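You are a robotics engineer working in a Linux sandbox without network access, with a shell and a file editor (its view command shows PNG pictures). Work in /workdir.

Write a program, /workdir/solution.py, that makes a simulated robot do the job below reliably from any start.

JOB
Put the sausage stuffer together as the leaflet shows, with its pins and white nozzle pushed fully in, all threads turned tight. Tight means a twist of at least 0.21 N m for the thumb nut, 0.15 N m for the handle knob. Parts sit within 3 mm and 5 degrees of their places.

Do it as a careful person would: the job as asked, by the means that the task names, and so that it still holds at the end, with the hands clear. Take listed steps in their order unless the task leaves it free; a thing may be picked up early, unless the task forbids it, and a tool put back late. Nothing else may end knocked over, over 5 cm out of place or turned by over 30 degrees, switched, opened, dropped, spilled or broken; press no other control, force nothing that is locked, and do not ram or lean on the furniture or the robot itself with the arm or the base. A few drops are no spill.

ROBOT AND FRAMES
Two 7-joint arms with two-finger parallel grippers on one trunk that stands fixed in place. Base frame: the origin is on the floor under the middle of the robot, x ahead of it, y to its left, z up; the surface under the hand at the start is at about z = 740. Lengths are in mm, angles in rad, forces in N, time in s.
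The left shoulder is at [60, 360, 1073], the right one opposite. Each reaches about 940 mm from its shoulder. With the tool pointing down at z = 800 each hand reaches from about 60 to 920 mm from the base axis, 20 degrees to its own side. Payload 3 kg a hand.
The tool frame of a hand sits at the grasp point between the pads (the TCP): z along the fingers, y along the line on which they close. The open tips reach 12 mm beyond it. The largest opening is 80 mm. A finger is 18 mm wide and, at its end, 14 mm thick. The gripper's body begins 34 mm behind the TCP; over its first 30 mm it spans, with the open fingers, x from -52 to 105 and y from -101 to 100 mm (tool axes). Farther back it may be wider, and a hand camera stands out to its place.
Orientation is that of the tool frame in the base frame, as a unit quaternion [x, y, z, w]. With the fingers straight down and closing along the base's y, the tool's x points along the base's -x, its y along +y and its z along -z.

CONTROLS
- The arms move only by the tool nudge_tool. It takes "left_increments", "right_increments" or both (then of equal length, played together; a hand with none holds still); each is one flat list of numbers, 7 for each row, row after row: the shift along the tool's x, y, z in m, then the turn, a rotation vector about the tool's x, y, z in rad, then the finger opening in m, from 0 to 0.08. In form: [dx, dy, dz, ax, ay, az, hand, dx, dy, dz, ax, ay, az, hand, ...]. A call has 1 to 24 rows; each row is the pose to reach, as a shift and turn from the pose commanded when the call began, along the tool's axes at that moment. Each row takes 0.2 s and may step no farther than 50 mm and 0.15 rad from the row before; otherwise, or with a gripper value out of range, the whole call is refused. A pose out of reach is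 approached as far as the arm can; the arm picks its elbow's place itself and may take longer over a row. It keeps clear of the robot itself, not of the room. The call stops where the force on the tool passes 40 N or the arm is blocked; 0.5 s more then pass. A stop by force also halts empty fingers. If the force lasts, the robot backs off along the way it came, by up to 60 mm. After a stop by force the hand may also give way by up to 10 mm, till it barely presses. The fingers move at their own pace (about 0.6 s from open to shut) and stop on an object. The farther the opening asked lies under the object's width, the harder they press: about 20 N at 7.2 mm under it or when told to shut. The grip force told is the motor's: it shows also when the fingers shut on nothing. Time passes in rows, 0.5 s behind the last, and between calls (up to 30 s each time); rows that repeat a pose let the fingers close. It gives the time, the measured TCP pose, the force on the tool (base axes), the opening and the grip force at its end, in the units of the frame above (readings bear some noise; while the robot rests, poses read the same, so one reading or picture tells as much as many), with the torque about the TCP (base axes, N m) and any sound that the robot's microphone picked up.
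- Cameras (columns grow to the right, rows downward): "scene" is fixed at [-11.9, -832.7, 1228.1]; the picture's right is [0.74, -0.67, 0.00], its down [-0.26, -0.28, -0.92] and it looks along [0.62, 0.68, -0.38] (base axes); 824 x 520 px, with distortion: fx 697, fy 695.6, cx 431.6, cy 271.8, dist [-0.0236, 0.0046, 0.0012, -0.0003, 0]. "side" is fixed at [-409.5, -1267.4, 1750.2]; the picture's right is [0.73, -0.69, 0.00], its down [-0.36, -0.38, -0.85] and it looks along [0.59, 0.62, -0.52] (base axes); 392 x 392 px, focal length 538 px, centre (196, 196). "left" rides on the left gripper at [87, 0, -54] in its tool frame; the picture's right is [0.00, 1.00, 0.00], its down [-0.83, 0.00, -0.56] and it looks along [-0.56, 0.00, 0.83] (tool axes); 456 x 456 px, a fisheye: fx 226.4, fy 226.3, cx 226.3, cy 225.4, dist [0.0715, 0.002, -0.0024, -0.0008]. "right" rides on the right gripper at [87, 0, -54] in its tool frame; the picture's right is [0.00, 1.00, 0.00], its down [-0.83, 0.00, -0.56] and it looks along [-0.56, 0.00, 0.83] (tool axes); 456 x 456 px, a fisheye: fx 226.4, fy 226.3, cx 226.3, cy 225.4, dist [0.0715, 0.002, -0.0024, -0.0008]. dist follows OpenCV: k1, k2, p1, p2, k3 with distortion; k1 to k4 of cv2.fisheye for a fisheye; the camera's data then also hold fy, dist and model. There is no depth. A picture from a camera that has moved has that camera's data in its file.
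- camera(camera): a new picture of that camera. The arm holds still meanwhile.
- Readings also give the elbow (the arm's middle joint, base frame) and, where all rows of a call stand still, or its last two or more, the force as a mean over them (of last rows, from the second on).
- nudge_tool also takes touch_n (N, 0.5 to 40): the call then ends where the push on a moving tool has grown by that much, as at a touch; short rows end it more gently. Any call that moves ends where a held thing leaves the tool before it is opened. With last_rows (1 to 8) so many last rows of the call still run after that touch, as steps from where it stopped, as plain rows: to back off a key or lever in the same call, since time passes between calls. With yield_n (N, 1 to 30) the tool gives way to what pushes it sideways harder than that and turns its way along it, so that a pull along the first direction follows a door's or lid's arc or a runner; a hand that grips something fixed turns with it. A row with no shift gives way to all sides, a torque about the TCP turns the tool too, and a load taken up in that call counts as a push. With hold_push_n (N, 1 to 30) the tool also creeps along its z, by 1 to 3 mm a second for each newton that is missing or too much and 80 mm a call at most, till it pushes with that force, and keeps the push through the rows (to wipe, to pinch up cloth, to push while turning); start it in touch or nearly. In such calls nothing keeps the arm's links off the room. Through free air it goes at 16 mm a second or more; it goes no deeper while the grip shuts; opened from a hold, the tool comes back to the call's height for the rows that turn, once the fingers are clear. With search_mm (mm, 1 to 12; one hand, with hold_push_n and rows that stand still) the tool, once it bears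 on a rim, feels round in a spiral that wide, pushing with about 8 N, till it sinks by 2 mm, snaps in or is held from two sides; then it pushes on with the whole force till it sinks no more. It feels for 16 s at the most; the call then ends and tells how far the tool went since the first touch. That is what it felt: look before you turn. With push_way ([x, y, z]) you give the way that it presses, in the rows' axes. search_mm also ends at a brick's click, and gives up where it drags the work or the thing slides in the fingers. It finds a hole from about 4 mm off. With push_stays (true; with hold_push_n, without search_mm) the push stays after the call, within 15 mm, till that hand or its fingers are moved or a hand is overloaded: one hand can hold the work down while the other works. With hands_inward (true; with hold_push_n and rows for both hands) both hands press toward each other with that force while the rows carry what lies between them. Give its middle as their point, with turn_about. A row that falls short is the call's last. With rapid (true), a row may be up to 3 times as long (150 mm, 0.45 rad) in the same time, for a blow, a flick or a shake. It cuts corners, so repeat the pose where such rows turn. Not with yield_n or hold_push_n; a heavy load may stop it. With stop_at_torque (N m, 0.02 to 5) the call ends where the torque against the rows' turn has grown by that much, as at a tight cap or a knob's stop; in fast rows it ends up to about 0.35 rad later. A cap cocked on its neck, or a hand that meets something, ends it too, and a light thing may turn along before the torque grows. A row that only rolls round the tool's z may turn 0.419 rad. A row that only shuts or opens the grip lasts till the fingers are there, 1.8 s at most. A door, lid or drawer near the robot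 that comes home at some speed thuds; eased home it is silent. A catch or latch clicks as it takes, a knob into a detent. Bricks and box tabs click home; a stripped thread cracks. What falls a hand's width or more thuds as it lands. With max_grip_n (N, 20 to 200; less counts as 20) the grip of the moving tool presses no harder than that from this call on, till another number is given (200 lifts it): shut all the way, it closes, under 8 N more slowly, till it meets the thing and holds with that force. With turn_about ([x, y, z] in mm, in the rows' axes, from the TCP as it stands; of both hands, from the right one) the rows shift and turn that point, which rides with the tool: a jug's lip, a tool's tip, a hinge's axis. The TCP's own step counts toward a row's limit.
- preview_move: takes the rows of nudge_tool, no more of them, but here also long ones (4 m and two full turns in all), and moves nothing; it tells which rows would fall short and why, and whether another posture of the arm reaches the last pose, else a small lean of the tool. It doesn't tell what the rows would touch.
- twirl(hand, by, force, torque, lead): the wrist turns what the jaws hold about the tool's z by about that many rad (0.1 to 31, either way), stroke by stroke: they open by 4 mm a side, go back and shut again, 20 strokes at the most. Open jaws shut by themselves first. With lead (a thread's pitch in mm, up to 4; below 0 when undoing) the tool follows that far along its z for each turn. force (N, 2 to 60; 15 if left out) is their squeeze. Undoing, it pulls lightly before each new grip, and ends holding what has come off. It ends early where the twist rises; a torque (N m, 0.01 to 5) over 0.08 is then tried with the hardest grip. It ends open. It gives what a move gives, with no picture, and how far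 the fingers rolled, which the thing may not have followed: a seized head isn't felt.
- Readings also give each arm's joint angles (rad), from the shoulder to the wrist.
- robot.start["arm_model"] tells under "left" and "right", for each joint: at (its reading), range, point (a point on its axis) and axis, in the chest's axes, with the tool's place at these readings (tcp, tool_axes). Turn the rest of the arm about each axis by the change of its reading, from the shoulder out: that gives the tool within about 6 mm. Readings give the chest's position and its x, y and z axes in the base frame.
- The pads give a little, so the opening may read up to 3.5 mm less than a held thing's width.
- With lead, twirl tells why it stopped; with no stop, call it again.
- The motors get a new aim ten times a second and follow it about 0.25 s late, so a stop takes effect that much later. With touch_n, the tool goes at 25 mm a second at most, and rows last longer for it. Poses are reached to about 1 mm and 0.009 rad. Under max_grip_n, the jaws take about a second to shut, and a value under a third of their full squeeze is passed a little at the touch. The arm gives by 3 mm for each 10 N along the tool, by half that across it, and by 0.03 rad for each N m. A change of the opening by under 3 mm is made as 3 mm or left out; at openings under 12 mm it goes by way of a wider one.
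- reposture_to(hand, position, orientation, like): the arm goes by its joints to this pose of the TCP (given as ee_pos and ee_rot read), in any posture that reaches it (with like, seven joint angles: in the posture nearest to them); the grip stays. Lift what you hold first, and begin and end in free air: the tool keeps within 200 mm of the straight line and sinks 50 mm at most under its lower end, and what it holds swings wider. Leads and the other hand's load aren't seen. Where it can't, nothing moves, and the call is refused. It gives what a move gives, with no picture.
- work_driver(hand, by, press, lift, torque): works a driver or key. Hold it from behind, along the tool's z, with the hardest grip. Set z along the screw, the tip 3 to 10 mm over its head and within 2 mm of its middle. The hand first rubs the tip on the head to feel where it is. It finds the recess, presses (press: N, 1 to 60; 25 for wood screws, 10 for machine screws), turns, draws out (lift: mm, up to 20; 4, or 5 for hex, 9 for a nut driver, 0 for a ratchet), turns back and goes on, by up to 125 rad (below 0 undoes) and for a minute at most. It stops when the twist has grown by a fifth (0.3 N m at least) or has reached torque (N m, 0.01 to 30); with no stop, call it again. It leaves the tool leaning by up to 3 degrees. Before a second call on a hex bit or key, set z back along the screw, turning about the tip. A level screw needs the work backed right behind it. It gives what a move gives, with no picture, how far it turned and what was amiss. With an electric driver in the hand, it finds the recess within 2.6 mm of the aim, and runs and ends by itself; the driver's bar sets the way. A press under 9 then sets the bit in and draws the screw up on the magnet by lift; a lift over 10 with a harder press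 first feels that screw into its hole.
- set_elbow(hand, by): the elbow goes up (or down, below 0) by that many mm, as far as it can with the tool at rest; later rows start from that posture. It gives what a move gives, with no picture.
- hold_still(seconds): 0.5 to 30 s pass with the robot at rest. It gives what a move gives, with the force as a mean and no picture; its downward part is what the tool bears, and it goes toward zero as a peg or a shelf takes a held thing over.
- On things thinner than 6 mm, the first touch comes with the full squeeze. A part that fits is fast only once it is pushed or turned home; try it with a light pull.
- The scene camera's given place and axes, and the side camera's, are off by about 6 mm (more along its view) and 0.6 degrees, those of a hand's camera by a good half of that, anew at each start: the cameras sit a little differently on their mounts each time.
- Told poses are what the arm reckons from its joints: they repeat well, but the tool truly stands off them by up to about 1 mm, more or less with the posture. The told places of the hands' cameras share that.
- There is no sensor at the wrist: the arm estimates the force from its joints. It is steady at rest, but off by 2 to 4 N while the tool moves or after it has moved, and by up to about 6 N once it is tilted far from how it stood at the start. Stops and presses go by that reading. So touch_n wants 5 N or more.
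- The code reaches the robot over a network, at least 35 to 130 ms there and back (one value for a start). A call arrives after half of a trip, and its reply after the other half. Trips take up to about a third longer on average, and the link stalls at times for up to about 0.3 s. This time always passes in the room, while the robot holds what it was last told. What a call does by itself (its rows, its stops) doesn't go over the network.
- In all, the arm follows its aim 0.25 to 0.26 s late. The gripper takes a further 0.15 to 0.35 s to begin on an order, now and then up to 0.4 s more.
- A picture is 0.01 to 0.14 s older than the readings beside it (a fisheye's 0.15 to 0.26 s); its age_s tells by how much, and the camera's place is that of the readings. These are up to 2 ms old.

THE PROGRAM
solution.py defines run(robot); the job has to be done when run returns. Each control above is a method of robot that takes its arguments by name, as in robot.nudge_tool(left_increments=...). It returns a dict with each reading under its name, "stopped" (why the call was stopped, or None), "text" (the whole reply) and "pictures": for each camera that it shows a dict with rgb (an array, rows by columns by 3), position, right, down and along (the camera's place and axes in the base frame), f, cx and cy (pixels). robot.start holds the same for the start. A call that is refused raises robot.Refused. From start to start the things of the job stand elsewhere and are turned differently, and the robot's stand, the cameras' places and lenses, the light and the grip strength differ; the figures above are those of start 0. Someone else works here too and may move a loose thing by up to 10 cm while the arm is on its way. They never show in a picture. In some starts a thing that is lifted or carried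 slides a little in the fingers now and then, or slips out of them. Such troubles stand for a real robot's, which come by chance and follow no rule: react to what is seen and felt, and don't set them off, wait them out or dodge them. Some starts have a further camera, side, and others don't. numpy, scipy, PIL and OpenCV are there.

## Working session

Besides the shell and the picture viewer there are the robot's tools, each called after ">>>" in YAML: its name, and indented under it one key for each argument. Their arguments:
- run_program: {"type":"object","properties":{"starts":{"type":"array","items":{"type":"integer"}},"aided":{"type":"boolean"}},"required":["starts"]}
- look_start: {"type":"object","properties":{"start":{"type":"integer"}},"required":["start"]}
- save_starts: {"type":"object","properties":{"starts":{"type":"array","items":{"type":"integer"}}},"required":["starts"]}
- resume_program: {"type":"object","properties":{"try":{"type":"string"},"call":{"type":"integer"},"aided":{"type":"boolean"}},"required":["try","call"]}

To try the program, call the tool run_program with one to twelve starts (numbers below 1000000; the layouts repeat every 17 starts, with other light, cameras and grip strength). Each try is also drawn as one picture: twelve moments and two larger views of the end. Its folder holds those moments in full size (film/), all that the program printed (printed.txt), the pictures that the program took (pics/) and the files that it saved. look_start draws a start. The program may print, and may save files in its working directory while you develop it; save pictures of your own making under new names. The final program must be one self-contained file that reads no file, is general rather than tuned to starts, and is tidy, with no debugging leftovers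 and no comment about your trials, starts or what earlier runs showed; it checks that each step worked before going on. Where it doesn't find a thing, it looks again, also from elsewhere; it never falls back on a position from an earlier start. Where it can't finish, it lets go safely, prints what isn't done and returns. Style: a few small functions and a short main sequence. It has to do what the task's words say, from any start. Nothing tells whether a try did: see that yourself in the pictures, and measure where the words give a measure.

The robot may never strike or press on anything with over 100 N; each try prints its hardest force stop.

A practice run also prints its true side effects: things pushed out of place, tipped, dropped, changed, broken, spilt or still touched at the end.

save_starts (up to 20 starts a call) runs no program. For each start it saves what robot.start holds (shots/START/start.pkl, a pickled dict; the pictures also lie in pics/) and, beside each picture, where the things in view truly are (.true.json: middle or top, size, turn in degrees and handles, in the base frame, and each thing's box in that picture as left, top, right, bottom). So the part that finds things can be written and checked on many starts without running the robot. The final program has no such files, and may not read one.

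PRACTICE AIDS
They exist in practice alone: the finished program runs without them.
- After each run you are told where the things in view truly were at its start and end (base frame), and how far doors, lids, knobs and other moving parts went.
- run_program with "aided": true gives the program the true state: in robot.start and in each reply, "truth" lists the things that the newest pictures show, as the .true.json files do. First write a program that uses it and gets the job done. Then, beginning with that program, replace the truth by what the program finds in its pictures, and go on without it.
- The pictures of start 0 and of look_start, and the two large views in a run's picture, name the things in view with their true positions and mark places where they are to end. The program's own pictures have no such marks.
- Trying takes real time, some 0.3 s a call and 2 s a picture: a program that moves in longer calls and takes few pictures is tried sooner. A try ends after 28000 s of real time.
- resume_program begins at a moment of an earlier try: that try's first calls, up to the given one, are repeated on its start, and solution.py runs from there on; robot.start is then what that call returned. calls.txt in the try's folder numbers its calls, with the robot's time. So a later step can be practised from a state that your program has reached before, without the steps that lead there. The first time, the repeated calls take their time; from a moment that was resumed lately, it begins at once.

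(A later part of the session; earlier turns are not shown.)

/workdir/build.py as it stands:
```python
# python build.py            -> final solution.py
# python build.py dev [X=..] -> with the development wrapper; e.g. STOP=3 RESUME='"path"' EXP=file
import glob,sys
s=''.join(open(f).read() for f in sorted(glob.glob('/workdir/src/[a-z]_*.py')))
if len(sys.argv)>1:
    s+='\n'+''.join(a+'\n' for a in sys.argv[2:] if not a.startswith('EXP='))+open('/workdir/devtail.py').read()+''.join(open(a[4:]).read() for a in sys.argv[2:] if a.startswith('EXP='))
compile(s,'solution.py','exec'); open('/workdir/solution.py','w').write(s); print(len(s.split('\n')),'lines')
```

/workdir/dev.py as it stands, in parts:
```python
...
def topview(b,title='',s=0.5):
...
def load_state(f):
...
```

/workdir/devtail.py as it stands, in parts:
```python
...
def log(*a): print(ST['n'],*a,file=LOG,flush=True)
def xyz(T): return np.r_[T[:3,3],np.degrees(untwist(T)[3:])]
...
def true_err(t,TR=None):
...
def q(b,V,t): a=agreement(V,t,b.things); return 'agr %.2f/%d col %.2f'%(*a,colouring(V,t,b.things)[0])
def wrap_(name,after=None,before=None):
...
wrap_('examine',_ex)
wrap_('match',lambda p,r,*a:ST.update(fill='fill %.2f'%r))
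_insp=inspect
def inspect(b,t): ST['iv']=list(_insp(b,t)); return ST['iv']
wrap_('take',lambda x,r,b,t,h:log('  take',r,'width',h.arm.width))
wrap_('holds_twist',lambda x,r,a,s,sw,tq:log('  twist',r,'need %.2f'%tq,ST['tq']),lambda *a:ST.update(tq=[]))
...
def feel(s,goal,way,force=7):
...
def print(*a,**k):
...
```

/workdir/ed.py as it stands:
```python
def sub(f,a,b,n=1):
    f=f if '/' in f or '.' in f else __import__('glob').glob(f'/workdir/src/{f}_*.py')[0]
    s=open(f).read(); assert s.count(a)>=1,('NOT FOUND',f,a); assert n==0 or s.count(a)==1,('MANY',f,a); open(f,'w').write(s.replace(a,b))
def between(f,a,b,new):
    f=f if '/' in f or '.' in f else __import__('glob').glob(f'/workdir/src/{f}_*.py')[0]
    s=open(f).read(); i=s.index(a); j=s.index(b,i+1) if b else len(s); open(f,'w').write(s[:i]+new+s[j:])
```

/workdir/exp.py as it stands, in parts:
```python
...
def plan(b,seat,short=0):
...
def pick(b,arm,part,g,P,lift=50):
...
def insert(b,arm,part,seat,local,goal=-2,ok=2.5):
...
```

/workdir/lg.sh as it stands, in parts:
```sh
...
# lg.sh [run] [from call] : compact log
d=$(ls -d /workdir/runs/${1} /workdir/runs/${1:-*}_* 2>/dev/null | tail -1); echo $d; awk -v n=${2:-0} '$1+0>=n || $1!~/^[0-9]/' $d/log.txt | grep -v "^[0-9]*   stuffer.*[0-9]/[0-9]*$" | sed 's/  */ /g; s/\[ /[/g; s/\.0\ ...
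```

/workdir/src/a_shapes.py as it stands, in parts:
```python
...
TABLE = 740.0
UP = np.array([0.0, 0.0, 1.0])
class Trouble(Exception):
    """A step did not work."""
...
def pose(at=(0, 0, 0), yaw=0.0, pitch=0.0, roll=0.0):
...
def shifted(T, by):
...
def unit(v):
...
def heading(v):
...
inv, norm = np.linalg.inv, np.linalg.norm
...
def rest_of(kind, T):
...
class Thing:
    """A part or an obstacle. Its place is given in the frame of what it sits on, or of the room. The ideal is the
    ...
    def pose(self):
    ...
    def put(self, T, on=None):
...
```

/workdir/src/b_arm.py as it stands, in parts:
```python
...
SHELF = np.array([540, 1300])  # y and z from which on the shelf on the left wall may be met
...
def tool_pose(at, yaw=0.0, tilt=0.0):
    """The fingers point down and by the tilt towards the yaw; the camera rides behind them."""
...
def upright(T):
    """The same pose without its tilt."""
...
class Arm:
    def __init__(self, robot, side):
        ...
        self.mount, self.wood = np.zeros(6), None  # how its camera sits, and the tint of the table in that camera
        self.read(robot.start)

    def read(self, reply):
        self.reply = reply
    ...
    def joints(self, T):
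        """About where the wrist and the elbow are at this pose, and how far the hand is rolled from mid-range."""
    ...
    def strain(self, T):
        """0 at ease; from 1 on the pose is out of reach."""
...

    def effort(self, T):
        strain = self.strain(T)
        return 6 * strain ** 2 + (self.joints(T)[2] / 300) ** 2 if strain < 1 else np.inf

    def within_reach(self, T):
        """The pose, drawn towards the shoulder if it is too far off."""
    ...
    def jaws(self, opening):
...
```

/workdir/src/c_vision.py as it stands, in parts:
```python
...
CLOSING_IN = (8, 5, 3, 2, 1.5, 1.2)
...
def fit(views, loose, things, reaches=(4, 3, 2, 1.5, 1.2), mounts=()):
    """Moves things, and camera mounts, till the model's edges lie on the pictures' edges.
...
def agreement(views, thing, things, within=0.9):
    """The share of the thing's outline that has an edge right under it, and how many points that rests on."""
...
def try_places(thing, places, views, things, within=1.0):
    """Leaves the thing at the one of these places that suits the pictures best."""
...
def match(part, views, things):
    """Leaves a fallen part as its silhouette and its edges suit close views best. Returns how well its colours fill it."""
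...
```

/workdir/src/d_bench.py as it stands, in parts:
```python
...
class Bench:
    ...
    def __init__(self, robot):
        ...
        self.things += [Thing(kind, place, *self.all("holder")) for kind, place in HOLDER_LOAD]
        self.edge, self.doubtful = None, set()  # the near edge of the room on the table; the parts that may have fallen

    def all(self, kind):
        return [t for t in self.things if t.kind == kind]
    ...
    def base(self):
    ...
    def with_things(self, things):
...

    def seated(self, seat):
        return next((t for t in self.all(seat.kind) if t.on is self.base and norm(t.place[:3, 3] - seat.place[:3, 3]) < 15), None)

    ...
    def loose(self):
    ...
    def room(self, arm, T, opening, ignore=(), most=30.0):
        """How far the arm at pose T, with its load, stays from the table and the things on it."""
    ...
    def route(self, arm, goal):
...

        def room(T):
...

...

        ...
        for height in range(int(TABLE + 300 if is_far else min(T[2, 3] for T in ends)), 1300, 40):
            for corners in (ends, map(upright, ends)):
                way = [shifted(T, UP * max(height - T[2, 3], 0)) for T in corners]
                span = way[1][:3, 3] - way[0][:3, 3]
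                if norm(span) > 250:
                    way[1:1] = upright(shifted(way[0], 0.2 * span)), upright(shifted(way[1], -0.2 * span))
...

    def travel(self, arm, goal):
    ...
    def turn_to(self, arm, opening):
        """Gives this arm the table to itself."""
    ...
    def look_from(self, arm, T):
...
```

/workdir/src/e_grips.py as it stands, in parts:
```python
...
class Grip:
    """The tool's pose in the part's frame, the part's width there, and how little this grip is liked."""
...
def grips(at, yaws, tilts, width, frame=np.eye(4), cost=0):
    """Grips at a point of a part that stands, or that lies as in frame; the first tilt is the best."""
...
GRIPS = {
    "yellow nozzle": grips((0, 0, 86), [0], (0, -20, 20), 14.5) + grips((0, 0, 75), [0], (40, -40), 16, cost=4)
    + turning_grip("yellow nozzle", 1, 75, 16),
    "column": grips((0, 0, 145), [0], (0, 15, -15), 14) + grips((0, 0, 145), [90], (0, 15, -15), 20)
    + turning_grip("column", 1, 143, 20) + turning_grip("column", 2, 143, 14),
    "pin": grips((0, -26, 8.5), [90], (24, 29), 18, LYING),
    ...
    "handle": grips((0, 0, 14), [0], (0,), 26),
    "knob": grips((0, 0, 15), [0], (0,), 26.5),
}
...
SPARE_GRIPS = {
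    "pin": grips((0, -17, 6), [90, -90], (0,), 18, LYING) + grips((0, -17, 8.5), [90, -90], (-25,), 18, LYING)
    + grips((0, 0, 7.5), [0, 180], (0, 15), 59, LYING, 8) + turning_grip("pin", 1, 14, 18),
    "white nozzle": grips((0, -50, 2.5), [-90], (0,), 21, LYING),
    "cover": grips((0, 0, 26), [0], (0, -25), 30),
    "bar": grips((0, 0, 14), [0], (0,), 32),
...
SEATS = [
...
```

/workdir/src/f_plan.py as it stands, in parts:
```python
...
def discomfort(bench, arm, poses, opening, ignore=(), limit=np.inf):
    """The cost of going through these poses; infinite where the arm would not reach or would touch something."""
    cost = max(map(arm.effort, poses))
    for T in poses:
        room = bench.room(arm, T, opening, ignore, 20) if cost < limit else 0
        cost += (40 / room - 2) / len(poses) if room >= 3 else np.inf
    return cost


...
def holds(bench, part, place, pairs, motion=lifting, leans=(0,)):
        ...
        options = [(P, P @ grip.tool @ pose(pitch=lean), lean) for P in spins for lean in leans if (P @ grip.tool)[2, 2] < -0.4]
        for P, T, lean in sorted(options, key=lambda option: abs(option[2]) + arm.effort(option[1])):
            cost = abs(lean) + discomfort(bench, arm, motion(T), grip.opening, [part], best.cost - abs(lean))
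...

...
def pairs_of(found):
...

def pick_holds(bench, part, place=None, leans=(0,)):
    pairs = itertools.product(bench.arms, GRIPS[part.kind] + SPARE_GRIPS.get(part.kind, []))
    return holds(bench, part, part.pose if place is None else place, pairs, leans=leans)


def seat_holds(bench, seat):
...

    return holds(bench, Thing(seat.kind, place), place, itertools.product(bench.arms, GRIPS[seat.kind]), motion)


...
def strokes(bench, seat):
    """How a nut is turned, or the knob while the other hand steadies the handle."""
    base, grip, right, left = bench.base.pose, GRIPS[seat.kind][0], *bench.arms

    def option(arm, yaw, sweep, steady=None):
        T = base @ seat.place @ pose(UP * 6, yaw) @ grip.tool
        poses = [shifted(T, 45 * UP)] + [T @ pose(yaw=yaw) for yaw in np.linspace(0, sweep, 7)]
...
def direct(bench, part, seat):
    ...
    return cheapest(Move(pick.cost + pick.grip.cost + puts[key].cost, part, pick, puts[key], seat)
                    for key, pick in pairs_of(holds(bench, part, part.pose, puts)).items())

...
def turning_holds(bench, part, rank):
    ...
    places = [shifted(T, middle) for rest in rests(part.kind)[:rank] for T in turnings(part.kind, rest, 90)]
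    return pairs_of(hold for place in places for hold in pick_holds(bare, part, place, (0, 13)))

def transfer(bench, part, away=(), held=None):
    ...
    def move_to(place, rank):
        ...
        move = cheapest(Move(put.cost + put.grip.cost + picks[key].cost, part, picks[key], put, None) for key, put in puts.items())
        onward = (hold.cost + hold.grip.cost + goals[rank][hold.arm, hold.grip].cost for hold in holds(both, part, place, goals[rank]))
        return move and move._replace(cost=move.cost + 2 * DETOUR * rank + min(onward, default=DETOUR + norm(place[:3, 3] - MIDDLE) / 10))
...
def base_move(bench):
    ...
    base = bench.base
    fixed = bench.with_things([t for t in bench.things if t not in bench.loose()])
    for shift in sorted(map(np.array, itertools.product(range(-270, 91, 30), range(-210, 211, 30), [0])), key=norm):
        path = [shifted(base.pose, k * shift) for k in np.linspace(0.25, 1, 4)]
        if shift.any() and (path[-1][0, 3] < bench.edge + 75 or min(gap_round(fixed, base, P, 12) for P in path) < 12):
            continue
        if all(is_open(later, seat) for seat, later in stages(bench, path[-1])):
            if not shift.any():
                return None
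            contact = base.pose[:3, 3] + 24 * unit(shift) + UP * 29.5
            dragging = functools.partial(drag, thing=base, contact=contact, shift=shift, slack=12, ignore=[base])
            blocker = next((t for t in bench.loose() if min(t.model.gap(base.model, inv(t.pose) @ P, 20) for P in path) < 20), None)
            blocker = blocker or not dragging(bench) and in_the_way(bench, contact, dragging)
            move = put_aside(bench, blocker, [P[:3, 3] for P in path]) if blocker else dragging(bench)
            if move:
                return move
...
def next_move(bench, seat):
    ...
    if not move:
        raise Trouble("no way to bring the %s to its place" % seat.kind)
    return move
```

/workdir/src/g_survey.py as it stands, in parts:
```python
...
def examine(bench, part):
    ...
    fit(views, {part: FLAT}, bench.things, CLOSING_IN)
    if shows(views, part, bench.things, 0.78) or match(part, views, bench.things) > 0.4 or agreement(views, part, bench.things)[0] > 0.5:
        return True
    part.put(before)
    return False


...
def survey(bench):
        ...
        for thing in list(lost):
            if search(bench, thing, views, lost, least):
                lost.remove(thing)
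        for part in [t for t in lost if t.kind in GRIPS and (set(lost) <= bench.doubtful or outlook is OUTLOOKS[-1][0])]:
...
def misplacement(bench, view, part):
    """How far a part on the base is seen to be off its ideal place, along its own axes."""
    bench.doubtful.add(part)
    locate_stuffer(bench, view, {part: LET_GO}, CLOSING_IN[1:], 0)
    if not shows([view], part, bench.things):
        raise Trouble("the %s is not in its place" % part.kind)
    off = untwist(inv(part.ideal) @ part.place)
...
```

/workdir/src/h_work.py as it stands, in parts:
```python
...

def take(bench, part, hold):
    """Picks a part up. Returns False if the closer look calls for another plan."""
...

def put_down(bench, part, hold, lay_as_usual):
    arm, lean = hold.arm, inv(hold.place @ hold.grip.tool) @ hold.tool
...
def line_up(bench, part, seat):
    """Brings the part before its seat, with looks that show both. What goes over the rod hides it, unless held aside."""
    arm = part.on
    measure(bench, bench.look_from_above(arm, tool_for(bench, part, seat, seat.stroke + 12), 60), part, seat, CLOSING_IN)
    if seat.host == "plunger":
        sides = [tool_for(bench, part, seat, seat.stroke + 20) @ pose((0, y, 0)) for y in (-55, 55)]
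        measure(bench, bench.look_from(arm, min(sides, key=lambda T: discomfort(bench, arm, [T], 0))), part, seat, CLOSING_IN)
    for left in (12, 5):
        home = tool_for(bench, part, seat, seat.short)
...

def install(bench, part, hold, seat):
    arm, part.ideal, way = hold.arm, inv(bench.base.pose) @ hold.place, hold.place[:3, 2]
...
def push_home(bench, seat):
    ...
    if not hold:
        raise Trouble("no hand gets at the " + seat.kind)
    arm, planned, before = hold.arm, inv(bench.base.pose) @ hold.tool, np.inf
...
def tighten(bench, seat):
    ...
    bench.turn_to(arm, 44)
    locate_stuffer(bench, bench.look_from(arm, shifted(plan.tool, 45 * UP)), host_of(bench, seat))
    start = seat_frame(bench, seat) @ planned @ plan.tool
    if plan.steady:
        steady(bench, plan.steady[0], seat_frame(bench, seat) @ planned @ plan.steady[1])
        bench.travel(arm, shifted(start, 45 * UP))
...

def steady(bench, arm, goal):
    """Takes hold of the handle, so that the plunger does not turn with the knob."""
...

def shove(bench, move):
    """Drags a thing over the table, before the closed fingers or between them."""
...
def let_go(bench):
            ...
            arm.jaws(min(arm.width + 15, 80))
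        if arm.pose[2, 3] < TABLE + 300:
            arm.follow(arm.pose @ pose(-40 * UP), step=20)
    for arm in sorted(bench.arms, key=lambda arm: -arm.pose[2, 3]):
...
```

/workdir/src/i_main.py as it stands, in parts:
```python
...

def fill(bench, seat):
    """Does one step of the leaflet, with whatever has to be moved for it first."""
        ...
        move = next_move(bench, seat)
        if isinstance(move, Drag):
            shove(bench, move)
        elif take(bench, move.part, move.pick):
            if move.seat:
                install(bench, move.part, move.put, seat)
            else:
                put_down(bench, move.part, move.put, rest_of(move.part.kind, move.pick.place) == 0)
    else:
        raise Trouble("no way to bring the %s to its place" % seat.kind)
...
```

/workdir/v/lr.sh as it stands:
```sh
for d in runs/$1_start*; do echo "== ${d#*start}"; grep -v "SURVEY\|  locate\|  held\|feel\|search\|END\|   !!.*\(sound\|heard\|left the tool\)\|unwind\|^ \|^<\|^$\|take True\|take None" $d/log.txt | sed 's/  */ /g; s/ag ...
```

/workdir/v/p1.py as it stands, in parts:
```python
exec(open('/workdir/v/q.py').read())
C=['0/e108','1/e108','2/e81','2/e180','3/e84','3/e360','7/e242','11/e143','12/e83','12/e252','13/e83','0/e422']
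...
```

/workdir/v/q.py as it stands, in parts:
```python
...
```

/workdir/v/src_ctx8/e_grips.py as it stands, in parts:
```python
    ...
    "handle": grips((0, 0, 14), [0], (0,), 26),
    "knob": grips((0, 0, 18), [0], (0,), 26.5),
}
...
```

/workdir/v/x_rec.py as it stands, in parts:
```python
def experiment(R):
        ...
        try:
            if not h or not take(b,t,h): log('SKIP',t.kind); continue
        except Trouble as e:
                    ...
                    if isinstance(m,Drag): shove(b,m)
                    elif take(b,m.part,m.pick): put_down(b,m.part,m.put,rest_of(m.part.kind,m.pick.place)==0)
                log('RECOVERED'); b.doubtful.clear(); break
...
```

```bash
cd /workdir; export OMP_NUM_THREADS=1; cat > /tmp/t.py <<'E'
exec(open('/workdir/v/q.py').read())
b=load_state('/workdir/runs/065_start49/s538.pkl'); seat=SEATS[10]
print('base',b.base.pose[:2,3],heading(b.base.pose[:,0]),[(t.kind,t.pose[:2,3].round()) for t in b.loose()])
for i in range(3):
    print(base_move(b),early_move(b),is_open(b,seat) is not None,[(h.arm.side,round(h.cost)) for h in seat_holds(b,seat)])
    for p in [t for t in b.loose() if t.kind=='nut']: print('  ',p.pose[:2,3].round(),[(h.arm.side,round(h.cost)) for h in holds(b,p,p.pose,itertools.product(b.arms,GRIPS['nut']))])
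    later=stage_of(b,p)[1]; print('  later',stage_of(b,p)[0].place[:3,3],[(h.arm.side,round(h.cost)) for h in seat_holds(later,seat)])
    m=next_move(b,seat); print(m.part.kind,m.part.pose[:2,3],m.put.place[:2,3],m.cost,m.seat is not None); m.part.put(m.put.place)
im=topview(b)
b=load_state('/workdir/runs/065_start40/s440.pkl'); seat=SEATS[9]
print('base',b.base.pose[:2,3],heading(b.base.pose[:,0]),[(t.kind,t.pose[:2,3].round()) for t in b.loose()])
print(base_move(b),early_move(b),is_open(b,seat),[(h.arm.side,round(h.cost)) for h in seat_holds(b,seat)])
p=b.all('bar')[0]; print([(h.arm.side,round(h.cost)) for h in pick_holds(b,p)])
place=b.base.pose@seat.place
for arm in b.arms:
  for yaw in (0,180):
    T=place@pose(yaw=yaw)@GRIPS['bar'][0].tool
    print(arm.side,yaw,[why(b,arm,shifted(T,UP*h),56,[p]) for h in (0,43,86)])
for t in b.things:
    if t.on is b.base: print(t.kind,xyz(inv(t.ideal)@t.place))
cv2.imwrite('/tmp/a.png',np.hstack([im,topview(b)]))
E
python /tmp/t.py
```

```text
base [719.14 -55.89] -104.9043659188125 [('knob', array([ 808., -397.])), ('handle', array([500., 265.])), ('nut', array([491., -11.])), ('nut', array([ 482., -145.]))]
Move(cost=np.float64(8.651840931433043), part=<__main__.Thing object at 0x7fb382425cd0>, pick=Hold(cost=np.float64(0.8595676093709861), arm=<__main__.Arm object at 0x7fb38242c980>, grip=<__main__.Grip object at 0x7fb3823bd780>, place=array([[   0.26,   -0.97,    0.  ,  481.83],
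       [   0.97,    0.26,    0.  , -144.64],
       [   0.  ,    0.  ,    1.  ,  740.  ],
       [   0.  ,    0.  ,    0.  ,    1.  ]]), tool=array([[  -0.26,   -0.97,    0.  ,  481.83],
       [  -0.97,    0.26,    0.  , -144.64],
       [  -0.  ,    0.  ,   -1.  ,  755.  ],
       [   0.  ,    0.  ,    0.  ,    1.  ]])), put=Hold(cost=np.float64(0.8148250774789447), arm=<__main__.Arm object at 0x7fb38242c980>, grip=<__main__.Grip object at 0x7fb3823bd780>, place=array([[   0.71,   -0.71,    0.  ,  643.99],
       [   0.71,    0.71,    0.  , -350.  ],
       [   0.  ,    0.  ,    1.  ,  740.  ],
       [   0.  ,    0.  ,    0.  ,    1.  ]]), tool=array([[  -0.71,   -0.71,    0.  ,  643.99],
       [  -0.71,    0.71,    0.  , -350.  ],
       [  -0.  ,    0.  ,   -1.  ,  755.  ],
       [   0.  ,    0.  ,    0.  ,    1.  ]])), seat=None) None True [('right', 6), ('left', 4)]
   [491. -11.] [('right', 1), ('left', 1)]
   [ 482. -145.] [('right', 1), ('left', 1)]
  later [-88.   0. 178.] [('right', 6), ('left', 4)]
nut [ 481.83 -144.64] [ 643.99 -350.  ] 8.651840931433043 False
Move(cost=np.float64(9.179701183967529), part=<__main__.Thing object at 0x7fb382425c50>, pick=Hold(cost=np.float64(0.8292112682402756), arm=<__main__.Arm object at 0x7fb38242c980>, grip=<__main__.Grip object at 0x7fb3823bd780>, place=array([[ -0.5 ,  -0.87,   0.  , 490.9 ],
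       [  0.87,  -0.5 ,   0.  , -10.67],
       [  0.  ,   0.  ,   1.  , 740.  ],
       [  0.  ,   0.  ,   0.  ,   1.  ]]), tool=array([[  0.5 ,  -0.87,  -0.  , 490.9 ],
       [ -0.87,  -0.5 ,   0.  , -10.67],
       [ -0.  ,   0.  ,  -1.  , 755.  ],
       [  0.  ,   0.  ,   0.  ,   1.  ]])), put=Hold(cost=np.float64(1.093933374311543), arm=<__main__.Arm object at 0x7fb38242c980>, grip=<__main__.Grip object at 0x7fb3823bd780>, place=array([[   0.71,   -0.71,    0.  ,  518.99],
       [   0.71,    0.71,    0.  , -350.  ],
       [   0.  ,    0.  ,    1.  ,  740.  ],
       [   0.  ,    0.  ,    0.  ,    1.  ]]), tool=array([[  -0.71,   -0.71,    0.  ,  518.99],
       [  -0.71,    0.71,    0.  , -350.  ],
       [  -0.  ,    0.  ,   -1.  ,  755.  ],
       [   0.  ,    0.  ,    0.  ,    1.  ]])), seat=None) None True [('right', 6), ('left', 4)]
   [491. -11.] [('right', 1), ('left', 1)]
   [ 644. -350.] [('right', 1)]
  later [-88.   0. 178.] [('right', 6), ('left', 4)]
nut [490.9  -10.67] [ 518.99 -350.  ] 9.179701183967529 False
Move(cost=np.float64(6.26118450349491), part=<__main__.Thing object at 0x7fb382425cd0>, pick=Hold(cost=np.float64(0.8148250774789447), arm=<__main__.Arm object at 0x7fb38242c980>, grip=<__main__.Grip object at 0x7fb3823bd780>, place=array([[   0.71,   -0.71,    0.  ,  643.99],
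       [   0.71,    0.71,    0.  , -350.  ],
       [   0.  ,    0.  ,    1.  ,  740.  ],
       [   0.  ,    0.  ,    0.  ,    1.  ]]), tool=array([[  -0.71,   -0.71,    0.  ,  643.99],
       [  -0.71,    0.71,    0.  , -350.  ],
       [  -0.  ,    0.  ,   -1.  ,  755.  ],
       [   0.  ,    0.  ,    0.  ,    1.  ]])), put=Hold(cost=np.float64(0.814844723667958), arm=<__main__.Arm object at 0x7fb38242c980>, grip=<__main__.Grip object at 0x7fb3823bd780>, place=array([[  0.  ,  -1.  ,   0.  , 493.99],
       [  1.  ,   0.  ,   0.  , 100.  ],
       [  0.  ,   0.  ,   1.  , 740.  ],
       [  0.  ,   0.  ,   0.  ,   1.  ]]), tool=array([[ -0.  ,  -1.  ,   0.  , 493.99],
       [ -1.  ,   0.  ,   0.  , 100.  ],
       [ -0.  ,   0.  ,  -1.  , 755.  ],
       [  0.  ,   0.  ,   0.  ,   1.  ]])), seat=None) None True [('right', 6), ('left', 4)]
   [ 519. -350.] [('right', 1)]
   [ 644. -350.] [('right', 1)]
  later [-88.   0. 178.] [('right', 6), ('left', 4)]
nut [ 643.99 -350.  ] [493.99 100.  ] 6.26118450349491 False
base [684.32 -77.8 ] -86.93220866193427 [('bar', array([634., 223.])), ('knob', array([ 848., -457.])), ('handle', array([539., 176.])), ('nut', array([ 653., -244.])), ('nut', array([544., -32.]))]
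None None False []
[('left', 3), ('left', 2)]
right 0 [('strain 1.08', [(5, 'plunger'), (30, 'barrel'), (30, 'base')]), ('strain 1.08', [(21, 'plunger'), (30, 'barrel'), (30, 'base')]), ('strain 1.08', [(30, 'barrel'), (30, 'base'), (30, 'column')])]
right 180 [('strain 0.13', [(2, 'plunger'), (29, 'cover'), (30, 'barrel')]), ('strain 0.18', [(19, 'plunger'), (30, 'barrel'), (30, 'base')]), ('strain 0.25', [(30, 'barrel'), (30, 'base'), (30, 'column')])]
left 0 [('strain 0.91', [(5, 'plunger'), (30, 'barrel'), (30, 'base')]), ('strain 0.96', [(21, 'plunger'), (30, 'barrel'), (30, 'base')]), ('strain 1.02', [(30, 'barrel'), (30, 'base'), (30, 'column')])]
left 180 [('strain 1.52', [(2, 'plunger'), (29, 'cover'), (30, 'barrel')]), ('strain 1.52', [(19, 'plunger'), (30, 'barrel'), (30, 'base')]), ('strain 1.52', [(30, 'barrel'), (30, 'base'), (30, 'column')])]
cover [-0.44 -1.18  0.31  0.    0.   -0.15]
plunger [ 1.74 -0.3   1.38 -0.   -0.   -0.  ]
barrel [ 0.22  1.16  0.49  0.   -0.   -0.59]
pin [ 0.2  -1.03 -0.31  0.   -0.   -0.18]
pin [ 0.43 -0.82  0.94  0.   -0.    0.32]
column [ 0.    0.31 -0.14  0.    0.   -0.35]
column [ 0.11 -1.37  0.14 -0.   -0.    0.53]
yellow nozzle [ 1.26  0.53  0.64  0.    0.   -0.  ]
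white nozzle [-0.18 -0.45  1.43  0.   -0.   -0.  ]
```

```bash
cd /workdir; for k in 39 41 42 47; do echo "== $k"; grep -B4 -A7 ">>> Setback" runs/065_start$k/log.txt | sed 's/  */ /g; s/\[ /[/g; s/\.0\([] ]\)/\1/g; s/true-est/e/; s/ yaw [-0-9]*//; s/tilt /t/; s/agr //g' | sed -E "s/(left|right) joints allow a turn[^|]*\|?//; s/the commanded pose.*//" | grep -v "SURVEY\|unwind\|^--\|held \[\|take True" | cut -c1-150; done
```

```text
== 39
27 PLAN handle to [578 275] left from [590 71] grip 0 cost 11 t 38/134
30 locate handle [0.1 1.3 0 0.1] 0.70/166 col 0.83 e [-1 -0 0] t0
33 locate handle [-0.6 0.1 0 0.2] 0.16/217 col 0.01 e [-60 -17 0] t0
33 take None width 50.0
33 >>> Setback: the handle is no longer where it was
60 search handle True [530.1 54.8 740] up 1.00 0.80/538 col 0.53 e [1 0 0] t0
74 examine handle True at [531.9 55.2 748] tip 0 0.66/614 col 0.47 e [-1 -0 0] t0
74 STEP 0 yellow nozzle
74 PLAN drag base right [-30 0] cost 2
79 locate base [-0.3 1.7 0 -0.1] 0.69/1416 col 0.71 e [-1 0 0] t0
== 41
670 PLAN handle SEAT left from [485 279] grip 0 cost 4 t 1445/2075
674 locate handle [0.5 0.4 0 0.7] 0.75/166 col 0.67 e [1 -0 0] t0
677 locate handle [-0.9 -0.5 0 -0] 0.12/218 col 0.07 e [30 -70 0] t0
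677 take None width 50.1
677 >>> Setback: the handle is no longer where it was
704 search handle True [513.1 208.1 740] up 1.00 0.67/448 col 0.53 e [1 -0 0] t0
716 examine handle False at [513.2 208.4 748] tip 0 fill 0.08 0.48/622 col 0.32 e [1 -0 0] t0
716 STEP 12 handle
716 PLAN handle SEAT left from [513 208] grip 0 cost 2 t 1520/2135
717 ELBOW [224.0, 424.1, 1348.1] [679.9, 330.8, 1250.3]
857 stuffer [-0.3 1.4 0 -0.2] 0.56/1682 knob [1.6 -1.4 0.4 0.1 0.5 0] 0.52/174 col 0.66
857 TRUE knob [0.6 -1.1 238] y-92 t0 z226.0;
867 stuffer [3.2 0.6 0.3 -0.7] 0.47/1301 white nozzle [-2.3 -1.1 0.1 0.1 0.6 0] 0.19/400 col 0.47
867 TRUE barrel [-0.1 -15.2 73] y0 t0 z16.0; white nozzle [0.6 -106 37] y175 t93 z14.0;
867 >>> Setback: the white nozzle is not in its place
899 stuffer [2.5 1.4 0.1 -0.5] 0.55/1364 white nozzle [0 -1.4 2 0 1 0] 0.44/421 col 0.47
899 TRUE barrel [-0.1 -15.2 73] y0 t0 z16.0; white nozzle [0.6 -106 37] y175 t93 z14.0;
901 feel left -1 free F [0 0.2 -0.7]
903 feel left 3.4 touch F [1.2 -0.2 -1.1]
908 stuffer [0 0.3 0.1 0.5] 0.62/1350 white nozzle [0.1 -1.3 0.4 -0.5 1.3 -0] 0.74/416 col 0.47
908 TRUE barrel [0.1 -14.2 73] y0 t0 z16.0; white nozzle [1.9 -104.2 38] y175 t93 z15.0;
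== 42
772 stuffer [0.9 -0.1 2 0.1] 0.51/1582 knob [-0.3 0.3 1 -0.1 -0.1 -0] 0.48/119 col 0.69
772 TRUE knob [0.1 -2 238] y-83 t0 z226.0;
781 stuffer [-2.2 2.8 -1 -0.3] 0.46/935 white nozzle [3.2 -1.6 1 0.1 -0 0] 0.24/287 col 0.45
781 TRUE barrel [-0.4 -16 73] y0 t0 z16.0; white nozzle [0.5 -105.1 38] y177 t92 z15.0;
781 >>> Setback: the white nozzle is not in its place
812 stuffer [-1.6 0.8 -0.2 -0.4] 0.61/899 white nozzle [-0.3 -1.2 1.7 -1.2 -0.4 0] 0.76/286 col 0.40
812 TRUE barrel [-0.4 -16 73] y0 t0 z16.0; white nozzle [0.5 -105.1 38] y177 t92 z15.0;
814 feel left 0.8 free F [-0.4 -0.5 -0.1]
816 feel left 4.7 touch F [-0.6 -0.4 0]
821 stuffer [0.1 -0.1 -0.2 -0] 0.60/905 white nozzle [-0.4 -1.2 0.2 -1.3 -0.1 -0] 0.75/286 col 0.39
821 TRUE barrel [-0.3 -14 73] y0 t0 z16.0; white nozzle [0.5 -103.1 38] y178 t92 z15.0;
== 47
258 locate pin [0.7 0 1.9 -0] 0.58/154 col 0.69 e [0 1 0] t0
260 feel left -0.5 free F [0.4 2.8 0.4]
263 !! nudge_tool  stopped in row 19 (right hand): the held thing left the tool; 
263 >>> Setback: the right arm stopped: stopped in row 19 (right hand): the held thing left the tool; 
293 search pin True [514 -240.9 748] up 0.00 0.66/424 col 0.64 e [0 1 0] t0
304 examine pin True at [513.7 -241.1 748] tip 90 fill 0.49 0.52/434 col 0.40 e [0 1 0] t0
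304 STEP 3 pin
304 PLAN pin SEAT left from [514 -241] grip 0 cost 4 t 487/619
311 locate pin [-0.7 0 0.7 0] 0.71/112 col 0.81 e [1 0 0] t0
787 TRUE handle [-0.1 2 218] y-180 t0 z210.0;
787 STEP 13 knob
787 PLAN knob to [513 -50] right from [873 -364] grip 4 cost 10 t 1623/2440
787 take None width 49.9
787 >>> Setback: no free way for the right arm
826 examine knob True at [872.8 -363.1 751.7] tip 0 fill 0.86 0.59/268 col 0.86 e [0 0 0] t0
826 STEP 13 knob
826 PLAN knob to [513 -50] right from [873 -363] grip 4 cost 10 t 1684/2491
829 take None width 80.0
829 >>> Setback: no free way for the right arm
865 examine knob True at [872.8 -363.5 751.7] tip 0 0.62/217 col 0.85 e [0 1 0] t0
865 STEP 13 knob
865 PLAN knob to [513 -50] right from [873 -364] grip 4 cost 10 t 1750/2543
868 take None width 80.0
868 >>> Setback: no free way for the right arm
905 examine knob True at [872.8 -363.3 751.7] tip 0 fill 0.85 0.58/221 col 0.85 e [0 0 0] t0
905 STEP 13 knob
905 PLAN knob to [513 50] right from [873 -363] grip 2 cost 11 t 1816/2598
910 locate knob [-0.6 -0.1 0 0] 0.73/81 col 0.90 e [0 1 0] t0
913 locate knob [1 -1.1 0 0] 0.47/180 col 0.85 e [-1 0 0] t0
936 locate knob [-0.6 0.2 0 0] 0.59/110 col 0.67 e [0 1 0] t0
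938 feel left -1.1 free F [-1.1 0.9 0.8]
940 !! nudge_tool  stopped in row 5 (right hand): the held thing left the tool; 
940 take None width 0.0
940 >>> Setback: the right arm stopped: stopped in row 5 (right hand): the held thing left the tool; 
971 search knob True [515.1 50.8 740] up 1.00 0.71/252 col 0.69 e [-0 1 0] t0
981 examine knob True at [513.9 51.8 751.7] tip 0 fill 0.77 0.40/383 col 0.67 e [1 0 0] t0
981 STEP 13 knob
981 PLAN knob SEAT right from [514 52] grip 0 cost 2 t 1960/2722
982 ELBOW [226.9, 423.0, 1346.9] [680.7, 329.6, 1249.1]
```

```bash
cd /workdir; export OMP_NUM_THREADS=1; grep -h "leant" runs/065_start{39,4[0-79],50}/log.txt | cut -c1-200; cat > /tmp/t.py <<'E'
exec(open('/workdir/v/q.py').read())
b=load_state('/workdir/runs/065_start47/s787.pkl'); seat=SEATS[13]
m=next_move(b,seat); arm=m.pick.arm; T=m.pick.tool; print(xyz(T),arm.strain(T),b.all('leaflet')[0].pose[:3,3])
for a in b.arms: a.pose=a.home
arm.opening=m.pick.grip.opening
poses = [arm.within_reach(shifted(P, UP * h)) for P in (upright(T), T) for h in range(150, 400, 30)]
for P in poses: print(P[:3,3].round(),'%.2f'%arm.strain(P),round(b.room(arm,P,arm.opening)),round(arm.joints(P)[2]))
print(arm.joints(T)[2])
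b=load_state('/workdir/runs/065_start49/s538.pkl')
print([(s.kind,bool(is_open(l,s))) for s,l in stages(b,b.base.pose)])
for s,l in stages(b,b.base.pose):
    if s.kind=='knob': print([(h.arm.side,h.cost) for h in seat_holds(l,s)],strokes(l,s))
for f in ('s55','s378'):
  b=load_state('/workdir/runs/065_start49/%s.pkl'%f); print(b.base.pose[:2,3],[(s.kind,bool(is_open(l,s))) for s,l in stages(b,b.base.pose)][-2:])
  s,l=list(stages(b,b.base.pose))[-1]; q=strokes(l,s); print(q.cost,q.arm.side,q.arm.strain(q.tool),q.arm.strain(shifted(q.tool,45*UP)),q.steady[0].strain(q.steady[1]))
E
python /tmp/t.py
```

```text
[ 871.18 -366.59  757.57 -124.95  -72.14  -58.27] 0.7933876654998879 [920.79 -75.11 740.  ]
[ 851. -366.  908.] 1.36 15 -165
[ 841. -366.  938.] 1.36 30 -165
[ 841. -366.  968.] 1.36 30 -165
[ 831. -366.  998.] 1.36 30 -165
[ 831. -366. 1028.] 1.36 30 -165
[ 821. -366. 1058.] 1.36 30 -165
[ 811. -366. 1088.] 1.36 30 -165
[ 801. -366. 1118.] 1.36 30 -165
[ 791. -366. 1148.] 1.36 30 -165
[ 871. -367.  908.] 0.89 30 -145
[ 871. -367.  938.] 0.93 30 -147
[ 871. -367.  968.] 0.98 30 -149
[ 871. -367.  998.] 1.02 30 -151
[ 871. -367. 1028.] 1.06 30 -152
[ 871. -367. 1058.] 1.10 30 -154
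[ 871. -367. 1088.] 1.14 30 -156
[ 871. -367. 1118.] 1.19 30 -157
[ 871. -367. 1148.] 1.22 30 -159
-136.24683158967974
[('nut', True), ('nut', True), ('handle', True), ('knob', False)]
[('right', np.float64(2.248203179028799)), ('left', np.float64(6.408788225390169))] None
[717.89 -55.96] [('handle', True), ('knob', True)]
9.465850629725612 left 0.9113037800640672 0.9937371392117337 0
[718.71 -54.21] [('handle', True), ('knob', True)]
9.501410799661684 left 0.9138513002979786 0.9967538224001312 0
```

```bash
cd /workdir; cat > /tmp/e2.py <<'E'
import sys; sys.path.insert(0,'/workdir')
from ed import *
# leeway, shunned poses
sub('b','''    def effort(self, T):
        strain = self.strain(T)
        return 6 * strain ** 2 + (self.joints(T)[2] / 300) ** 2 if strain < 1 else np.inf
''','''    def effort(self, T, leeway):
        strain, mishaps = self.strain(T), sum(norm((T - P) * [60, 60, 60, 1]) < 30 for P in self.mishaps)
        return 6 * strain ** 2 + (self.joints(T)[2] / 300) ** 2 + 10 * mishaps if strain < 1 + leeway else np.inf
''')
sub('b','''        self.read(robot.start)

    def read''','''        self.mishaps = []  # poses that were planned for a move that failed
        self.read(robot.start)

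    def read''')
sub('d','''the parts that may have fallen
''','''the parts that may have fallen
        self.leeway = 0  # by how much plans may eat into the margins
''')
sub('d','''    def seated(self, seat):''','''    def stuck(self, text):
        self.leeway = 0.04
        return Trouble(text)

    def seated(self, seat):''')
sub('d','''            for corners in (ends, map(upright, ends)):
''','''            for corners, longest_tilted in ((ends, 250), (map(upright, ends), 250), (ends, np.inf)):
''')
sub('d','if norm(span) > 250:','if norm(span) > longest_tilted:')
sub('f','''    cost = max(map(arm.effort, poses))
''','''    cost = max(arm.effort(T, bench.leeway) for T in poses)
''')
sub('f','if room >= 3 else np.inf','if room >= (1 if bench.leeway > 0 else 3) else np.inf')
sub('f','arm.effort(option[1])','arm.effort(option[1], bench.leeway)')
sub('f','''def pick_holds(bench, part, place=None, leans=(0,)):
    pairs = itertools.product(bench.arms, GRIPS[part.kind] + SPARE_GRIPS.get(part.kind, []))
    return holds(bench, part, part.pose if place is None else place, pairs, leans=leans)
''','''def pick_holds(bench, part, place=None, pairs=None, leans=(0,)):
    """The holds in which the part can be taken up, if nothing is over it."""
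    place, usual = part.pose if place is None else place, GRIPS[part.kind] + SPARE_GRIPS.get(part.kind, [])
    gaps = [gap_round(bench, part, shifted(place, UP * height), 4) for height in range(0, 60, 10)]
    if min(gaps) > gaps[0] - 2:
        yield from holds(bench, part, place, itertools.product(bench.arms, usual) if pairs is None else pairs, leans=leans)
''')
sub('f','pairs_of(holds(bench, part, part.pose, puts))','pairs_of(pick_holds(bench, part, pairs=puts))')
sub('f','pick_holds(bare, part, place, (0, 13))','pick_holds(bare, part, place, leans=(0, 13))')
sub('f','for hold in holds(both, part, place, goals[rank]))','for hold in pick_holds(both, part, place, goals[rank]))')
sub('f','''    return holds(bench, Thing(seat.kind, place), place, itertools.product(bench.arms, GRIPS[seat.kind]), motion)
''','''    meant = bench.with_things([Thing(t.kind, t.ideal, t.on) if t.done else t for t in bench.things])
    return holds(meant, Thing(seat.kind, place), place, itertools.product(bench.arms, GRIPS[seat.kind]), motion)
''')
sub('f','''    base, grip, right, left = bench.base.pose, GRIPS[seat.kind][0], *bench.arms
''','''    base, right, left = bench.base.pose, *bench.arms
''')
sub('f','base @ seat.place @ pose(UP * 6, yaw) @ grip.tool','base @ seat.place @ tool_pose(21 * UP, yaw)')
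sub('e','"knob": grips((0, 0, 15), [0], (0,), 26.5)','"knob": grips((0, 0, 18), [0], (0,), 26.5)')
sub('f','''    fixed = bench.with_things([t for t in bench.things if t not in bench.loose()])
''','''    fixed = bench.with_things([t for t in bench.things if t not in bench.loose()])
    fixed.leeway -= 0 if any(map(bench.seated, SEATS)) else 0.06
''')
sub('f','''        if all(is_open(later, seat) for seat, later in stages(bench, path[-1])):
            if not shift.any():
                return None
            contact = base.pose[:3, 3] + 24 * unit(shift) + UP * 29.5
            dragging = functools.partial(drag, thing=base, contact=contact, shift=shift, slack=12, ignore=[base])
''','''        contact = base.pose[:3, 3] + 24 * unit(shift) + UP * 29.5
        dragging = functools.partial(drag, thing=base, contact=contact, shift=shift, slack=12, ignore=[base])
        if (not shift.any() or dragging(fixed)) and all(is_open(later, seat) for seat, later in stages(fixed, path[-1])):
            if not shift.any():
                return None
''')
sub('f','''        raise Trouble("no way to bring the %s to its place" % seat.kind)''','''        raise bench.stuck("no way to bring the %s to its place" % seat.kind)''')
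sub('h','raise Trouble("no hand gets at the " + seat.kind)','raise bench.stuck("no hand gets at the " + seat.kind)',0)
sub('i','''        if isinstance(move, Drag):
            shove(bench, move)
        elif take(bench, move.part, move.pick):
            if move.seat:
                install(bench, move.part, move.put, seat)
            else:
                put_down(bench, move.part, move.put, rest_of(move.part.kind, move.pick.place) == 0)
''','''        if isinstance(move, Drag):
            carry_out(shove, bench, move)
        elif carry_out(take, bench, move.pick, move.part):
            if move.seat:
                carry_out(install, bench, move.put, move.part, seat)
            else:
                carry_out(put_down, bench, move.put, move.part, rest_of(move.part.kind, move.pick.place) == 0)
''')
sub('i','''def fill(bench, seat):''','''def carry_out(work, bench, plan, *arguments):
    """Where the work fails, later plans keep away from this one's pose if they can."""
    plan.arm.mishaps.append(plan.tool)
    result = work(bench, plan, *arguments)
    plan.arm.mishaps.pop()
    return result


def fill(bench, seat):''')
sub('h','def take(bench, part, hold):','def take(bench, hold, part):')
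sub('h','def put_down(bench, part, hold, lay_as_usual):','def put_down(bench, hold, part, lay_as_usual):')
sub('h','def install(bench, part, hold, seat):','def install(bench, hold, part, seat):')
sub('h','''    arm = part.on
    move = transfer(bench, part, held=Hold(0, arm, Grip(inv(part.place), arm.width), None, None))
    if move:
        return put_down(bench, part, move.put, False)
''','''    arm = part.on
    held = Hold(0, arm, Grip(inv(part.place), arm.width), None, None)
    move = transfer(bench, part, [arm.pose[:3, 3]], held) or transfer(bench, part, [], held)
    if move:
        return put_down(bench, move.put, part, False)
''')
sub('h','''        if arm.pose[2, 3] < TABLE + 300:
''','''        if arm.pose[1, 3] > SHELF[0] - 100 and arm.pose[2, 3] > TABLE + 200:
            arm.move(tool_pose((550, 300, arm.pose[2, 3])))
        if arm.pose[2, 3] < TABLE + 300:
''')
# looks
sub('g','''    if shows(views, part, bench.things, 0.78) or match(part, views, bench.things) > 0.4 or agreement(views, part, bench.things)[0] > 0.5:
        return True
    part.put(before)
    return False
''','''    if shows(views, part, bench.things, 0.78):
        return True
    fitted, is_likely = part.pose, shows(views, part, bench.things, 0.55)
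    if match(part, views, bench.things) > 0.4 or agreement(views, part, bench.things)[0] > 0.5:
        return True
    part.put(fitted if is_likely else before)
    return is_likely


def is_on_its_seat(bench, part):
    """Finds out from close by whether a part that was let go on the base is there after all."""
    seat, views = next(seat for seat in SEATS if seat.kind == part.kind), list(inspect(bench, part))
    part.place = part.ideal
    fit(views, {bench.base: NEAR}, [t for t in bench.things if t is not part], CLOSING_IN[1:])
    try_places(part, [part.ideal @ pose(UP * left) for left in range(int(seat.short + seat.slack))], views, bench.things)
    fit(views, {part: LET_GO}, bench.things, CLOSING_IN[2:])
    return shows(views, part, bench.things, 0.5)
''')
sub('g','''            if search(bench, thing, views, lost, least):
''','''            if thing.on is bench.base and is_on_its_seat(bench, thing) or search(bench, thing, views, lost, least):
''')
sub('g','''    bench.doubtful.add(part)
    locate_stuffer(bench, view, {part: LET_GO}, CLOSING_IN[1:], 0)
''','''    bench.doubtful.add(part)
    locate_stuffer(bench, view, {})
    locate_stuffer(bench, view, {part: LET_GO}, CLOSING_IN[1:], 0)
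''')
sub('h','''    locate_stuffer(bench, bench.look_from(arm, shifted(plan.tool, 45 * UP)), host_of(bench, seat))
''','''    view = bench.look_from(arm, shifted(plan.tool, 45 * UP))
    locate_stuffer(bench, view, host_of(bench, seat))
''')
sub('h','steady(bench, plan.steady[0], seat_frame(bench, seat) @ planned @ plan.steady[1])','steady(bench, view, plan.steady[0], seat_frame(bench, seat), planned @ plan.steady[1])')
between('h','def steady(','def shove(','''def steady(bench, view, arm, frame, tool):
    """Takes hold of the handle and sets it along the bar, so that the plunger does not turn with the knob."""
    handle, = bench.all("handle")
    before = handle.place
    try_places(handle, [before @ pose(yaw=yaw) for yaw in range(-90, 90, 3)], [view], bench.things, 2)
    poses = [frame @ pose(yaw=yaw) @ tool for yaw in np.linspace(heading((inv(before) @ handle.place)[:, 0]), 0, 5)]
    bench.turn_to(arm, 44)
    bench.travel(arm, poses[0] @ pose(-45 * UP))
    if arm.feel(poses[0], -poses[0][:3, 2], 8) > 4:
        raise Trouble("the fingers did not get round the handle")
    arm.jaws(0)
    arm.move(*poses[1:])
    handle.place = before


''')
sub('devtail.py',"lambda x,r,b,t,h:log('  take'","lambda x,r,b,h,t:log('  take'")
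sub('devtail.py',"wrap_('match'","wrap_('is_on_its_seat',lambda x,r,b,t:log('  on seat',t.kind,r,xyz(inv(t.ideal)@t.place),q(b,ST['iv'],t),true_err(t)))\nwrap_('steady',lambda x,r,b,v,*a:log('  steady'))\nwrap_('match'")
sub('v/x_rec.py','take(b,t,h)','take(b,h,t)'); sub('v/x_rec.py','take(b,m.part,m.pick): put_down(b,m.part,m.put,','take(b,m.pick,m.part): put_down(b,m.put,m.part,')
E
python /tmp/e2.py; python build.py; grep -n "def load_state" -A8 dev.py | tail -5
```

```text
1837 lines
51-    for a,(m,o) in zip(b.arms,s['arms']): a.mount,a.opening=m,o
52-    b.truth=s.get('truth'); b.doubtful={b.things[i] for i in s.get('doubtful',[])}
53-    w=os.path.dirname(f)+'/wood.pkl'
54-    for a,w in zip(b.arms,s.get('wood') or (pickle.load(open(w,'rb')) if os.path.exists(w) else [])): a.wood=w
55-    if 'view' in s:
```

>>> save_starts:
  starts: [48,1001,1002,1003,1004,1005,1006,1007,1008,1009,1010,1011,1012,1013,1014,1015,1016,1017,1018,1019]

```text
shots/48: start.pkl, pics/000_scene.true.json, pics/000_right.true.json, pics/000_left.true.json, pics/000_side.true.json
shots/1001: start.pkl, pics/000_scene.true.json, pics/000_right.true.json, pics/000_left.true.json, pics/000_side.true.json
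shots/1002: start.pkl, pics/000_scene.true.json, pics/000_right.true.json, pics/000_left.true.json, pics/000_side.true.json
shots/1003: start.pkl, pics/000_scene.true.json, pics/000_right.true.json, pics/000_left.true.json, pics/000_side.true.json
shots/1004: start.pkl, pics/000_scene.true.json, pics/000_right.true.json, pics/000_left.true.json, pics/000_side.true.json
shots/1005: start.pkl, pics/000_scene.true.json, pics/000_right.true.json, pics/000_left.true.json, pics/000_side.true.json
shots/1006: start.pkl, pics/000_scene.true.json, pics/000_right.true.json, pics/000_left.true.json, pics/000_side.true.json
shots/1007: start.pkl, pics/000_scene.true.json, pics/000_right.true.json, pics/000_left.true.json, pics/000_side.true.json
shots/1008: start.pkl, pics/000_scene.true.json, pics/000_right.true.json, pics/000_left.true.json, pics/000_side.true.json
shots/1009: start.pkl, pics/000_scene.true.json, pics/000_right.true.json, pics/000_left.true.json, pics/000_side.true.json
shots/1010: start.pkl, pics/000_scene.true.json, pics/000_right.true.json, pics/000_left.true.json, pics/000_side.true.json
shots/1011: start.pkl, pics/000_scene.true.json, pics/000_right.true.json, pics/000_left.true.json, pics/000_side.true.json
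shots/1012: start.pkl, pics/000_scene.true.json, pics/000_right.true.json, pics/000_left.true.json, pics/000_side.true.json
shots/1013: start.pkl, pics/000_scene.true.json, pics/000_right.true.json, pics/000_left.true.json, pics/000_side.true.json
shots/1014: start.pkl, pics/000_scene.true.json, pics/000_right.true.json, pics/000_left.true.json, pics/000_side.true.json
shots/1015: start.pkl, pics/000_scene.true.json, pics/000_right.true.json, pics/000_left.true.json, pics/000_side.true.json
shots/1016: start.pkl, pics/000_scene.true.json, pics/000_right.true.json, pics/000_left.true.json, pics/000_side.true.json
shots/1017: start.pkl, pics/000_scene.true.json, pics/000_right.true.json, pics/000_left.true.json, pics/000_side.true.json
shots/1018: start.pkl, pics/000_scene.true.json, pics/000_right.true.json, pics/000_left.true.json, pics/000_side.true.json
shots/1019: start.pkl, pics/000_scene.true.json, pics/000_right.true.json, pics/000_left.true.json, pics/000_side.true.json
```

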